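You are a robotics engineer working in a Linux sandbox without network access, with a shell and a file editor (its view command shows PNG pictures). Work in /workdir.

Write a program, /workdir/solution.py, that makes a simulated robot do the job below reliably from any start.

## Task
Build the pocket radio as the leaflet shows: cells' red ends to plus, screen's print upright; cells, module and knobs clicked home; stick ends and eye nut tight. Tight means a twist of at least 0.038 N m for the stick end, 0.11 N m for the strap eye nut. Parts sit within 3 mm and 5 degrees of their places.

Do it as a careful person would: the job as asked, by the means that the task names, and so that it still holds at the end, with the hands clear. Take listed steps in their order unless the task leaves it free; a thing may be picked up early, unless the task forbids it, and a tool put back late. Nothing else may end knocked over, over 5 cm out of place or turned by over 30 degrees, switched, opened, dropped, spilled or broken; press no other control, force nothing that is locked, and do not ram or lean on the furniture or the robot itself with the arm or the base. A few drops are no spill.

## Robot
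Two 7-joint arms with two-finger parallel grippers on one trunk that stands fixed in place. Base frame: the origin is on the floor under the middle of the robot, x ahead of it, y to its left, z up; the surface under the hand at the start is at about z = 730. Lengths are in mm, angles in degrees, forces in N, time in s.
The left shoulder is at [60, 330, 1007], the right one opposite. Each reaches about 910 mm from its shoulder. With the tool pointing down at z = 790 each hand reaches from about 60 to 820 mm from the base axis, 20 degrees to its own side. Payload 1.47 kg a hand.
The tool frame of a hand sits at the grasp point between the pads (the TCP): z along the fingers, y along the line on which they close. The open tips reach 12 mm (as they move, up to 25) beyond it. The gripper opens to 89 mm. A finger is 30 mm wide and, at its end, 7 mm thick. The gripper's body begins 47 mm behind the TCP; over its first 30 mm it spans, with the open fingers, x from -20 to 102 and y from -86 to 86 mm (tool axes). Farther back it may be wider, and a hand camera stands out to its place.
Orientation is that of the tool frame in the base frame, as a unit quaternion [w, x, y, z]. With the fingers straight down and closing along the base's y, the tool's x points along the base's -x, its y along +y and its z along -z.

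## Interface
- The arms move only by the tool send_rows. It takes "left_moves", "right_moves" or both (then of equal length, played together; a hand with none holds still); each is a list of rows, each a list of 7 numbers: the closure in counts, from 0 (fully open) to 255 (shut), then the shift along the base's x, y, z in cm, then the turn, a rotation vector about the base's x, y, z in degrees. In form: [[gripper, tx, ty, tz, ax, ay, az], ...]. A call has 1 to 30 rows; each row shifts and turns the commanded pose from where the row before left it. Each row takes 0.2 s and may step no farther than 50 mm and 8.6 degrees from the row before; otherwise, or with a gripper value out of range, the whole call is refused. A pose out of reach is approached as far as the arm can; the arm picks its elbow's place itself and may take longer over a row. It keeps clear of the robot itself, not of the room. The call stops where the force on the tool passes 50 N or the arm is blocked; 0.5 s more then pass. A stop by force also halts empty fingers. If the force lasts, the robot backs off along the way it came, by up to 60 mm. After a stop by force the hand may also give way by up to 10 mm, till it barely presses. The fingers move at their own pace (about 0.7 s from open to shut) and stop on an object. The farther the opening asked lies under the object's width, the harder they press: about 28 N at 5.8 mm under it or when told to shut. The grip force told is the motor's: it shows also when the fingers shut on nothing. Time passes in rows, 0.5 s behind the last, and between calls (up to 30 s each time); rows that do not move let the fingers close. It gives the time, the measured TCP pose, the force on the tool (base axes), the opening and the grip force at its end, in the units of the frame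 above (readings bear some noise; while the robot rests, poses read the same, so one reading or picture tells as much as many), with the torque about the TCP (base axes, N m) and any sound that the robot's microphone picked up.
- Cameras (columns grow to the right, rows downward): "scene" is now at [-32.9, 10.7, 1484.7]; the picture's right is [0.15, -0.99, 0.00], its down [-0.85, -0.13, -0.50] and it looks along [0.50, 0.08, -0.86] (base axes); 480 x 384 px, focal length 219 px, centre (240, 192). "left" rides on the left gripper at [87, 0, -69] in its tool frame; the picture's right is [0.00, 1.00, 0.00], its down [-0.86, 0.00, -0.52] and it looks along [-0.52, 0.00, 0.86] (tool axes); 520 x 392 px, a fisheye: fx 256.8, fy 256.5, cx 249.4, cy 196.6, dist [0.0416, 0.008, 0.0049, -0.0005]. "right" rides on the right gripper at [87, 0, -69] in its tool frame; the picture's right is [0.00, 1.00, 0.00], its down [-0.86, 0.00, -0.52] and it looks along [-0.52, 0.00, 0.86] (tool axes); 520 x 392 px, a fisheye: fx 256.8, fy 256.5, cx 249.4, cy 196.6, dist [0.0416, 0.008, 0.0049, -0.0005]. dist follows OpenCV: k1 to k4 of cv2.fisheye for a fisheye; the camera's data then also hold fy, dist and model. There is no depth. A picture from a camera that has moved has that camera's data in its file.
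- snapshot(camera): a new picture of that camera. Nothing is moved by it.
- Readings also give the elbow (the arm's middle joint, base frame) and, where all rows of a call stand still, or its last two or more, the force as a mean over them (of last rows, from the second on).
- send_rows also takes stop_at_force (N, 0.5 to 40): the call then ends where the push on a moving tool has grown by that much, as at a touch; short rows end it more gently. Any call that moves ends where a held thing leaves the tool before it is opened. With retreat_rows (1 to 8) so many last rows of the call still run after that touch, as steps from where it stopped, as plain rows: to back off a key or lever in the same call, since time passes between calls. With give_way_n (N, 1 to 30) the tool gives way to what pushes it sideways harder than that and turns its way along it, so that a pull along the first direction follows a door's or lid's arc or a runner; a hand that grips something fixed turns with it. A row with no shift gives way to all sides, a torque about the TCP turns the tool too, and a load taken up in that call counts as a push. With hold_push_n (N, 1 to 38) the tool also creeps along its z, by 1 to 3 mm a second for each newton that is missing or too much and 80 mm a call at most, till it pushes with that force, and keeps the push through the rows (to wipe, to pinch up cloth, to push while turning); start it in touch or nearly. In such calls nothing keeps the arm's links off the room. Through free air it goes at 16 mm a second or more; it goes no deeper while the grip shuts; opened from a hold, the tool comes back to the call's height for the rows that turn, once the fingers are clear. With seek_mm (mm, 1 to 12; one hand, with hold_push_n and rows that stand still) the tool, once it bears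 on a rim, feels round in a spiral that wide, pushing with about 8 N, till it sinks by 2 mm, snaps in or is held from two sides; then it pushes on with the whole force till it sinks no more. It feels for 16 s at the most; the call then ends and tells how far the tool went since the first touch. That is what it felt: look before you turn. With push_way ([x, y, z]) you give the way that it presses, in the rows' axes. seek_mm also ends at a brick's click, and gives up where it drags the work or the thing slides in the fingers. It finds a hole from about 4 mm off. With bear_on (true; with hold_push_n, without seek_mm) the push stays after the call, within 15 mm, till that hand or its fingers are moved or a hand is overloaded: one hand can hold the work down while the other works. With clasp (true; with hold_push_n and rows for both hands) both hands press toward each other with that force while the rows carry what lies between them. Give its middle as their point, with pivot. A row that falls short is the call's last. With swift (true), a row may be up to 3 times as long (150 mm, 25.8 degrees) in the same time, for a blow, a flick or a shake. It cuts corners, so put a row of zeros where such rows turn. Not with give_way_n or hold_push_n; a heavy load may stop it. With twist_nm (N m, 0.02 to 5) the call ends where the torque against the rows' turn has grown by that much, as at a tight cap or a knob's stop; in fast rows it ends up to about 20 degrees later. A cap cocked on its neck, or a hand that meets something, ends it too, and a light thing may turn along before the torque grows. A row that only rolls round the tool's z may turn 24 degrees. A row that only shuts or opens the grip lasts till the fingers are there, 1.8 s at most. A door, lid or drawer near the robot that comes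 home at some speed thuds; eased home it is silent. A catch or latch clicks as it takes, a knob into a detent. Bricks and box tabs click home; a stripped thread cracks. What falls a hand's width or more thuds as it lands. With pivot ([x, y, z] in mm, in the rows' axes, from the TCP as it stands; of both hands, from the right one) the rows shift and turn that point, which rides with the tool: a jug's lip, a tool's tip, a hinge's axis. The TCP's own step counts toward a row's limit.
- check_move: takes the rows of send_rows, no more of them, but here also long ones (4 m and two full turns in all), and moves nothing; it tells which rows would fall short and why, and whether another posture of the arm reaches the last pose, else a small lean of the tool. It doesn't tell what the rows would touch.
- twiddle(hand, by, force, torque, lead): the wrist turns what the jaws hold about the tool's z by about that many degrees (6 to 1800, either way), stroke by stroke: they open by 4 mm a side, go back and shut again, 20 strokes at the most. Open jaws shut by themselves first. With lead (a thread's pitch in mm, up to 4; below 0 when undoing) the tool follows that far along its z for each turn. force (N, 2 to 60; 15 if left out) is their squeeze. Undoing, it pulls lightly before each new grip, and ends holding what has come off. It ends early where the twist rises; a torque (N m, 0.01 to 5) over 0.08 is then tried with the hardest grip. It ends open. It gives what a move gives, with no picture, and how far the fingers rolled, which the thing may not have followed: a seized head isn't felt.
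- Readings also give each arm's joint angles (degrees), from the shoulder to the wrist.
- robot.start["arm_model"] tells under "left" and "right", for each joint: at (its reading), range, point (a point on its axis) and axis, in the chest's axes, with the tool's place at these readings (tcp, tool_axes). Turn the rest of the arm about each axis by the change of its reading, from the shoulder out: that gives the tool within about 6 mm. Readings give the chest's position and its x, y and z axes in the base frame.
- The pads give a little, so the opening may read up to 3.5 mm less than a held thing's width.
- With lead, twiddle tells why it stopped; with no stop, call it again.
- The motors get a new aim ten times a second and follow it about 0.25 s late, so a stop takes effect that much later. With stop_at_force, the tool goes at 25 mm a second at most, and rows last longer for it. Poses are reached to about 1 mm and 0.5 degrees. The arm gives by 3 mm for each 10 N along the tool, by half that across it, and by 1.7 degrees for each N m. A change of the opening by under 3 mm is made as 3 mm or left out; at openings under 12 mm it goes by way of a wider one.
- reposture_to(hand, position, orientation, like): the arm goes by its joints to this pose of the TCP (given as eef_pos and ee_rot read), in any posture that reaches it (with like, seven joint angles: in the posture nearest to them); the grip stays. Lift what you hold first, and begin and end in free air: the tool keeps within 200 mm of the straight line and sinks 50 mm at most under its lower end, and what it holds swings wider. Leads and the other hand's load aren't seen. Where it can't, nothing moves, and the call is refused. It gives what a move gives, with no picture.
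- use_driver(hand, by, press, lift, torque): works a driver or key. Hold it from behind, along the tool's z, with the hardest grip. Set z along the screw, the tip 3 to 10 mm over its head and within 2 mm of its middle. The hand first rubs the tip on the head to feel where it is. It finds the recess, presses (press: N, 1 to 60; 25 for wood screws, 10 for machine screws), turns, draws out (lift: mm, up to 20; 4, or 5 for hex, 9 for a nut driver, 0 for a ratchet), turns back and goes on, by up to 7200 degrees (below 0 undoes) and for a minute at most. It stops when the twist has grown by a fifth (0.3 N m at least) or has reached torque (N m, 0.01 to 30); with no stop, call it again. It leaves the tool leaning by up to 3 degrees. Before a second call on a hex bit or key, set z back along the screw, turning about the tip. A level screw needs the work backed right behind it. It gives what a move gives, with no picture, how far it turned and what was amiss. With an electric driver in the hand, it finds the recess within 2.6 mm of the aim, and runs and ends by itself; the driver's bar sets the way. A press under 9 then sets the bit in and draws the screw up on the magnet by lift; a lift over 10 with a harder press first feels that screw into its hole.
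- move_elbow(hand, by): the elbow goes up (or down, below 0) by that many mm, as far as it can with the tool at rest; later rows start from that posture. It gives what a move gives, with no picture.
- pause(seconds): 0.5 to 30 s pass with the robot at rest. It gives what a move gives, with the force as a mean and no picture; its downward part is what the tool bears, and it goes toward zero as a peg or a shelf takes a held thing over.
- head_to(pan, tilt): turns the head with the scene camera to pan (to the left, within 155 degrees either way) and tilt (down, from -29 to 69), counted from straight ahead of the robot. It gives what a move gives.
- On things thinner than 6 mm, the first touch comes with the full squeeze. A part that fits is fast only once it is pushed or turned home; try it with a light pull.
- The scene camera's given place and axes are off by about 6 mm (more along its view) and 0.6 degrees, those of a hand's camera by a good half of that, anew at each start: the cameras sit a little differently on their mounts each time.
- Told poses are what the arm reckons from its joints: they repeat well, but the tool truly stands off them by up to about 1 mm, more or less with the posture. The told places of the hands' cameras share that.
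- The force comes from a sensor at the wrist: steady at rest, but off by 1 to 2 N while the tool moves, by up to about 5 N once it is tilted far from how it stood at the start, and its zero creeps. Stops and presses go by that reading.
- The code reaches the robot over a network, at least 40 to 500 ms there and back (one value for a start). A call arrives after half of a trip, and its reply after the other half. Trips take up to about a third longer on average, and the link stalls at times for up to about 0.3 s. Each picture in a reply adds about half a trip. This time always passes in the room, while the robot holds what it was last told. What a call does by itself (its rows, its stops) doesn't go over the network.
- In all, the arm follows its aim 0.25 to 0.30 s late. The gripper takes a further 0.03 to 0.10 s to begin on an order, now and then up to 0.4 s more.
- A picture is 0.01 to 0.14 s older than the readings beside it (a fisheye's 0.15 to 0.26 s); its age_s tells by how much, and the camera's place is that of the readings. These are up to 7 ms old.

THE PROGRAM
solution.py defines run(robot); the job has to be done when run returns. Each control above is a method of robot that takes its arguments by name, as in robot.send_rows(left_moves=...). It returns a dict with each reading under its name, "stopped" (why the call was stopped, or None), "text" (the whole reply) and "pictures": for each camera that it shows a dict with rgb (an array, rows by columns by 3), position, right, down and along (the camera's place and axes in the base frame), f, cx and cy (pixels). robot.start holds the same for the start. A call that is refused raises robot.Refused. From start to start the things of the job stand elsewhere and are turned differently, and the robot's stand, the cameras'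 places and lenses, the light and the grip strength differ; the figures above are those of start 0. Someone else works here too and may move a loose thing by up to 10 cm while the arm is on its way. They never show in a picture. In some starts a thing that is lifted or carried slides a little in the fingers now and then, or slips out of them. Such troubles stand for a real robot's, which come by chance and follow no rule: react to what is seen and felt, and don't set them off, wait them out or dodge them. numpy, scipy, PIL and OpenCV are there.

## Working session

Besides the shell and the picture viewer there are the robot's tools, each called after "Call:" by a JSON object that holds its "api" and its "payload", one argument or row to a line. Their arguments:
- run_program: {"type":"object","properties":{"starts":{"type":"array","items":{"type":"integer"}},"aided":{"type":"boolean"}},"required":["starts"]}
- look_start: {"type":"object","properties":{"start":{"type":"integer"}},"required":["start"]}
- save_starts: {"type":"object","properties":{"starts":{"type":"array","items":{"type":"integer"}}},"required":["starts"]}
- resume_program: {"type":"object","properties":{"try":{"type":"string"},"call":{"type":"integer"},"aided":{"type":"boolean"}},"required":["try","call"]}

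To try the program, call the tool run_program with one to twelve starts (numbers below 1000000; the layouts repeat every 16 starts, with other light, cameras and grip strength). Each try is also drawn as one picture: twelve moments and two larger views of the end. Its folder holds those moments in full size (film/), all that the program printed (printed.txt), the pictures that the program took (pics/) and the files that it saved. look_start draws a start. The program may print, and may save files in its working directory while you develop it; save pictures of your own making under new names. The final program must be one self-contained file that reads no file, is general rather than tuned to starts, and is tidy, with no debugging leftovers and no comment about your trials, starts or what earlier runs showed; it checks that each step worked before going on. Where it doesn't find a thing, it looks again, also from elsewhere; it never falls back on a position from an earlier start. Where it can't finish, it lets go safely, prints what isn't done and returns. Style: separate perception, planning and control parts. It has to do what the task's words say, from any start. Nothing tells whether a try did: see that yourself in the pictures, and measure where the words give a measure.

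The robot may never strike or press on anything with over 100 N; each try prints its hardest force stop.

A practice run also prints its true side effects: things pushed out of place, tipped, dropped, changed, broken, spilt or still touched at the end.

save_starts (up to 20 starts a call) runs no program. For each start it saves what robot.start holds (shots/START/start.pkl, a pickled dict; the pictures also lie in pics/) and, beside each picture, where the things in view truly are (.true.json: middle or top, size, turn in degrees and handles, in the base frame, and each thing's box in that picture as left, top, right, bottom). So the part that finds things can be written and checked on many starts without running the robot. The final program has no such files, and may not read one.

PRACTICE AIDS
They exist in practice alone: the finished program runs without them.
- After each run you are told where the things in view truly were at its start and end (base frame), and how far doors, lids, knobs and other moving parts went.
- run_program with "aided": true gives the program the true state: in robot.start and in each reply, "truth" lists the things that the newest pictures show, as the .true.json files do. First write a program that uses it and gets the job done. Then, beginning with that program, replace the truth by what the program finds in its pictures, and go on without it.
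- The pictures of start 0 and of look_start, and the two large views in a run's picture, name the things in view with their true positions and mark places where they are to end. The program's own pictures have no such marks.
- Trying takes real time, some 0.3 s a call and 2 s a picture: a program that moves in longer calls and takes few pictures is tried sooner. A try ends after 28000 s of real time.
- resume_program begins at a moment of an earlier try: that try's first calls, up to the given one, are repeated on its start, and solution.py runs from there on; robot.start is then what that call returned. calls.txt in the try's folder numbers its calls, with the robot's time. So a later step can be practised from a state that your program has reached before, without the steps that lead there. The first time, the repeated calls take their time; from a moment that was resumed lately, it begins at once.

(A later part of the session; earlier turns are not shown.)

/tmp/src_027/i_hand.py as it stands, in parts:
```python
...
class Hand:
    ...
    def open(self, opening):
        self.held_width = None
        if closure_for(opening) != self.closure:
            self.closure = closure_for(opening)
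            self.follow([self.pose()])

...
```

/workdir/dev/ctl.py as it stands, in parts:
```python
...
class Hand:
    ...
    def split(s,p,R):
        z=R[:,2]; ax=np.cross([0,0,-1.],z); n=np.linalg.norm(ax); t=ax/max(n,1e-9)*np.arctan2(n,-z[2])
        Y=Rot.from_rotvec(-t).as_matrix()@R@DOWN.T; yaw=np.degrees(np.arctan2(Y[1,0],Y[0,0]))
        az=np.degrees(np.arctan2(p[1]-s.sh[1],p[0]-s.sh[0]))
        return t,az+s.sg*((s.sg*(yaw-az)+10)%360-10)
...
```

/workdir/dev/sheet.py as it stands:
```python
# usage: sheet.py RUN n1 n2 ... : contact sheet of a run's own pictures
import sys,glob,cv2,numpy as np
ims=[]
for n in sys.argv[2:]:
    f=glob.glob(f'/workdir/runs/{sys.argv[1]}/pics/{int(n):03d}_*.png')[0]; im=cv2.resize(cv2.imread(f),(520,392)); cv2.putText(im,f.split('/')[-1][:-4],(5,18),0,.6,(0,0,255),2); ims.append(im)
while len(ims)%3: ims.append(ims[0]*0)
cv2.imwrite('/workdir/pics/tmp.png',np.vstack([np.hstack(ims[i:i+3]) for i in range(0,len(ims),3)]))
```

```bash
cd /workdir && cat dev/ends2.py; python3 dev/ends2.py 027 && cp pics/tmp.png pics/ends027.png; python3 -c "
import cv2; print(cv2.imread('/workdir/pics/ends027.png').shape)"
```

```text
# usage: ends2.py RUNPREFIX : the radio before the face shell and at the end, for final builds
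import sys; sys.path.insert(0,'/workdir/dev')
from replay import *
ims=[[],[]]
for r in sorted(glob.glob(f'/workdir/runs/{sys.argv[1]}_*'),key=lambda r:int(r.split('start')[1])):
    run=r.split('/')[-1]; site,c=setup(run); F=files(run); G=np.c_[np.mgrid[-60:61:20,-70:71:20].reshape(2,-1).T,np.zeros(56)]
    def mk(f): return raw(f,*c[f.split('_')[-1][:-4]])
    def cover(v,z): return in_sight(v,apply(site@shift(z=z),G)).mean()*(norm((v.tool[:3,3]-site[:3,3])[:2])<90)
    def full(v):
        g=sample(v.rgb,v.project(apply(site,[(-42,38,22),(-42,-38,22)]))[None])[0]; b=sample(v.rgb,v.project(apply(site,np.c_[disc(35,29,-44),np.full(24,33)]))[None])[0].mean(0)
        return (g[:,1]>1.15*g[:,0]).all() and b[2]>1.2*b[0]
    V=[mk(f) for f in F[20:]]; inside=[v for v in V if cover(v,22)>.7 and full(v)]
    for row,(vs,z) in enumerate(((inside,22),(V[-2:],34))):
        if not vs: ims[row].append(np.zeros((231,271,3),np.uint8)); continue
        v=max(vs,key=lambda v:cover(v,z)-.002*abs(v.tool[2,3]-845))
        im=v.flattened(site@shift(z=z)@turn(Z,180),(77,90),1.5).clip(0,255); im=(255*(im/255)**.8).astype(np.uint8).copy(); cv2.putText(im,run.split('start')[1],(3,14),0,.5,(255,0,0),2); ims[row].append(im[:231,:271])
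for A in ims:
    while len(A)%6: A.append(A[0]*0)
save('/workdir/pics/tmp.png',grid(ims[0]+ims[1],6))
(924, 1626, 3)
```

View /workdir/pics/ends027.png

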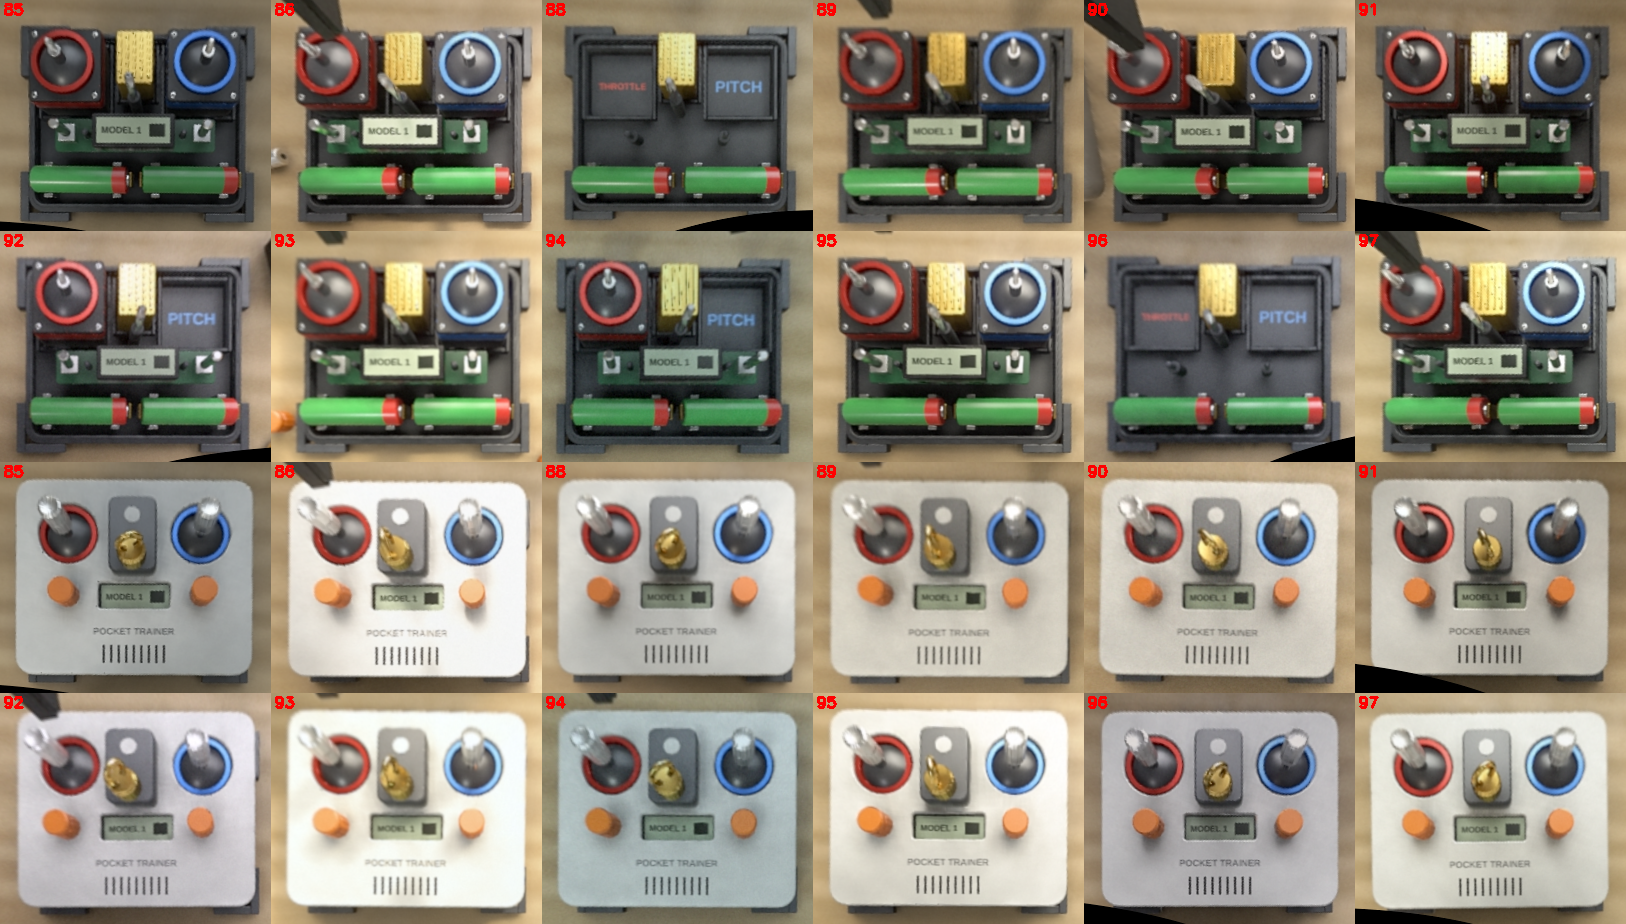

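```bash
cd /workdir && for r in 92 85 91 97; do echo $r; python3 - <<EOF
import glob
print([int(f.split('/')[-1].split('_')[0]) for f in sorted(glob.glob('/workdir/runs/027_start$r/pics/*t.png'))][50:])
print([l.split()[0] for l in open('/workdir/runs/027_start$r/calls.txt') if 'twiddle' in l])
EOF
done
```

```text
92
[280, 295, 297, 302, 304, 309, 315, 330, 332, 338, 340, 346, 355, 372, 374, 380, 382, 386, 398, 401, 404, 407, 414, 417, 420, 423, 430, 432, 435, 449, 451, 456, 465, 490, 493, 497, 499, 504, 513, 529, 531, 537, 539, 544, 554, 569, 571, 577, 579, 584, 589, 602, 604, 609, 617, 637, 639, 643, 646, 650, 654, 659, 677, 679, 685, 690, 708, 710]
['420', '422', '423', '425', '427', '429', '565', '567', '569', '570', '632', '634', '636', '638']
85
[254, 260, 270, 286, 288, 294, 296, 302, 311, 326, 328, 332, 335, 340, 350, 366, 368, 373, 375, 380, 398, 400, 403, 417, 419, 424, 439, 441, 445, 447, 452, 465, 467, 472, 482, 509, 511, 517, 520, 525, 533, 546, 548, 553, 555, 560, 569, 582, 584, 589, 591, 595, 599, 604, 622, 624, 629, 636, 657, 659, 665, 667, 671, 676, 692, 694, 699, 706, 728, 730]
['441', '443', '445', '447', '449', '451', '588', '590', '592', '593', '655', '657', '659', '661']
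91
[264, 266, 272, 278, 293, 296, 300, 302, 307, 317, 334, 336, 340, 342, 348, 365, 367, 372, 387, 389, 393, 395, 400, 417, 419, 423, 439, 441, 447, 452, 477, 479, 483, 485, 491, 500, 515, 517, 524, 526, 531, 537, 554, 556, 562, 564, 569, 587, 589, 594, 603, 622, 624, 628, 630, 635, 650, 652, 657, 675, 677, 682, 692, 712, 714]
['412', '414', '415', '417', '419', '420', '553', '555', '557', '559', '641', '642', '644', '646']
97
[258, 264, 269, 284, 286, 291, 293, 298, 309, 324, 326, 332, 334, 340, 349, 366, 368, 372, 375, 380, 398, 400, 405, 415, 443, 445, 449, 451, 456, 465, 481, 483, 489, 491, 496, 501, 516, 518, 522, 524, 528, 532, 538, 550, 552, 556, 558, 562, 567, 570, 587, 589, 594, 604, 625, 627, 632, 634, 638, 642, 649, 662, 664, 669, 673, 678, 694, 696, 701, 712, 732, 734]
['374', '376', '378', '380', '382', '384', '554', '556', '558', '560', '658', '659', '661', '663']
```

```bash
cd /workdir && python3 dev/sheet.py 027_start92 380 382 386 398 401 404 407 414 430; cp pics/tmp.png pics/n92.png; python3 dev/sheet.py 027_start85 403 417 424 439 445 465; cp pics/tmp.png pics/a.png;  python3 dev/sheet.py 027_start91 348 365 372 387 393 417; cp pics/tmp.png pics/b.png; python3 dev/sheet.py 027_start97 538 550 556 567 570 587; python3 -c "
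import cv2,numpy as np
cv2.imwrite('/workdir/pics/slips.png',cv2.resize(np.vstack([cv2.imread('/workdir/pics/'+n) for n in ('a.png','b.png','tmp.png')]),None,fx=.8,fy=.8,interpolation=cv2.INTER_AREA))"
```

```text
(no output)
```

View /workdir/pics/n92.png

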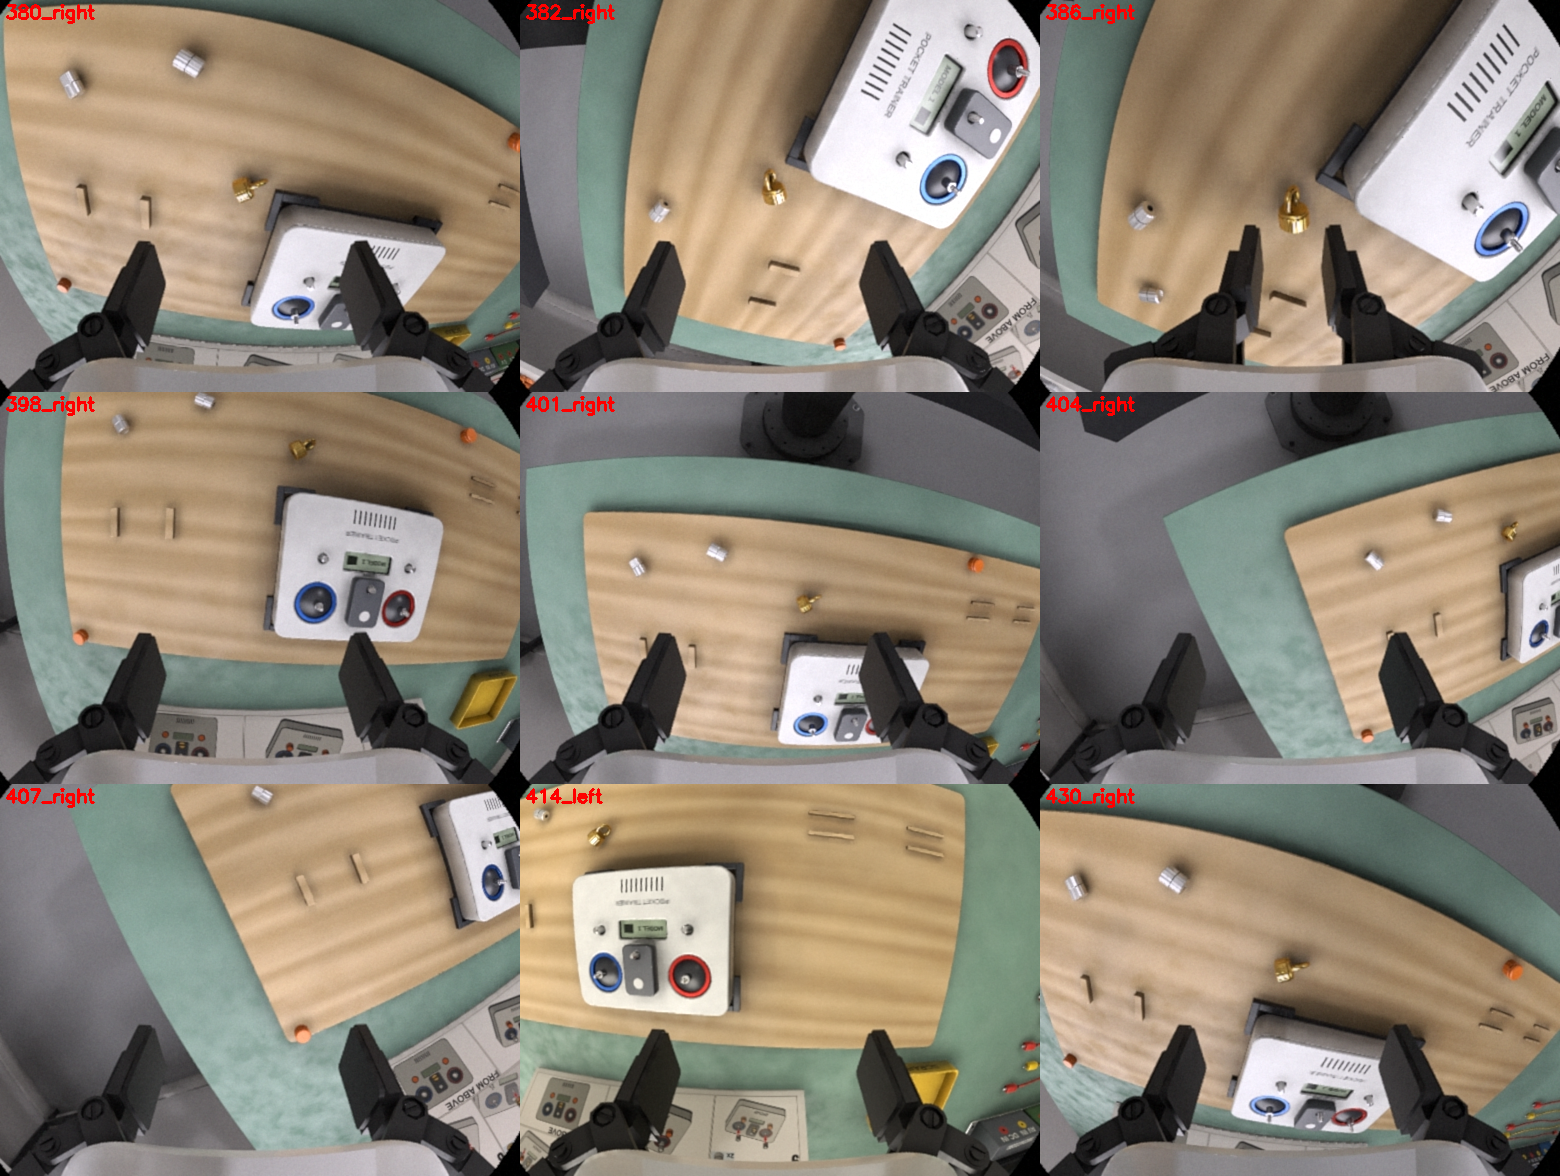

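View /workdir/pics/slips.png

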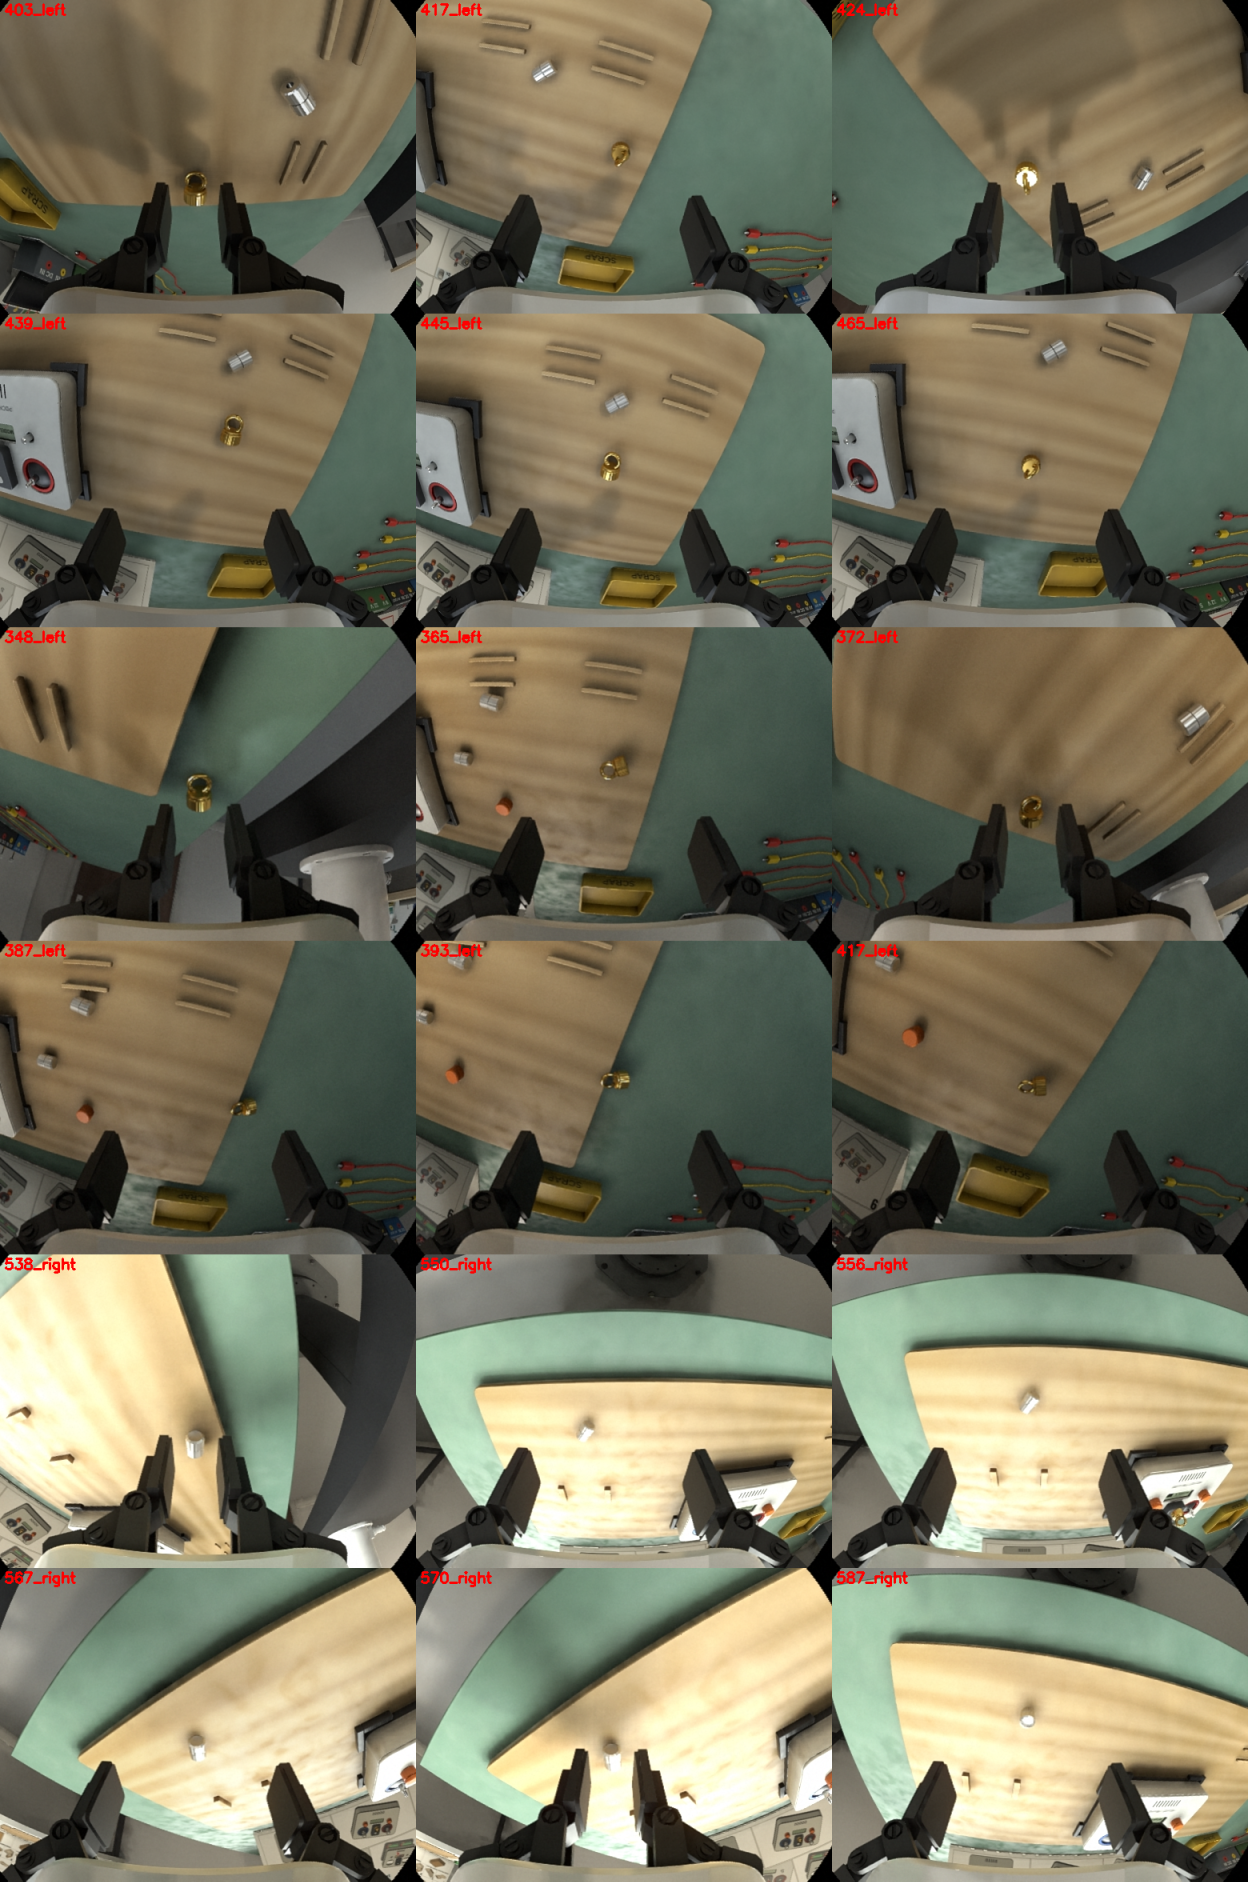

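```bash
cd /workdir && cmp solution.py runs/027_start85/solution.py && echo "identical to the tested file"; sed -n 1,22p solution.py; grep -nE "truth|pickle|imwrite|imread|[^._]open\(|TODO|debug|trial|start [0-9]|run ?0[0-9]" solution.py; grep -c "print(" solution.py
```

```text
identical to the tested file
"""Builds the pocket radio from the parts that lie around its jig.

Lengths are in mm and angles in degrees; a pose is a 4 x 4 matrix. The file has five parts:
geometry, models of the things, perception, planning, and control with the job's steps.
"""
import contextlib
import dataclasses
import functools
import itertools
import time

import cv2
import numpy as np
from scipy.optimize import least_squares
from scipy.spatial.transform import Rotation

# ======================================================================================
# Geometry
# ======================================================================================

X, Y, Z = np.eye(3)

1616:    def open(self, opening):
3
```

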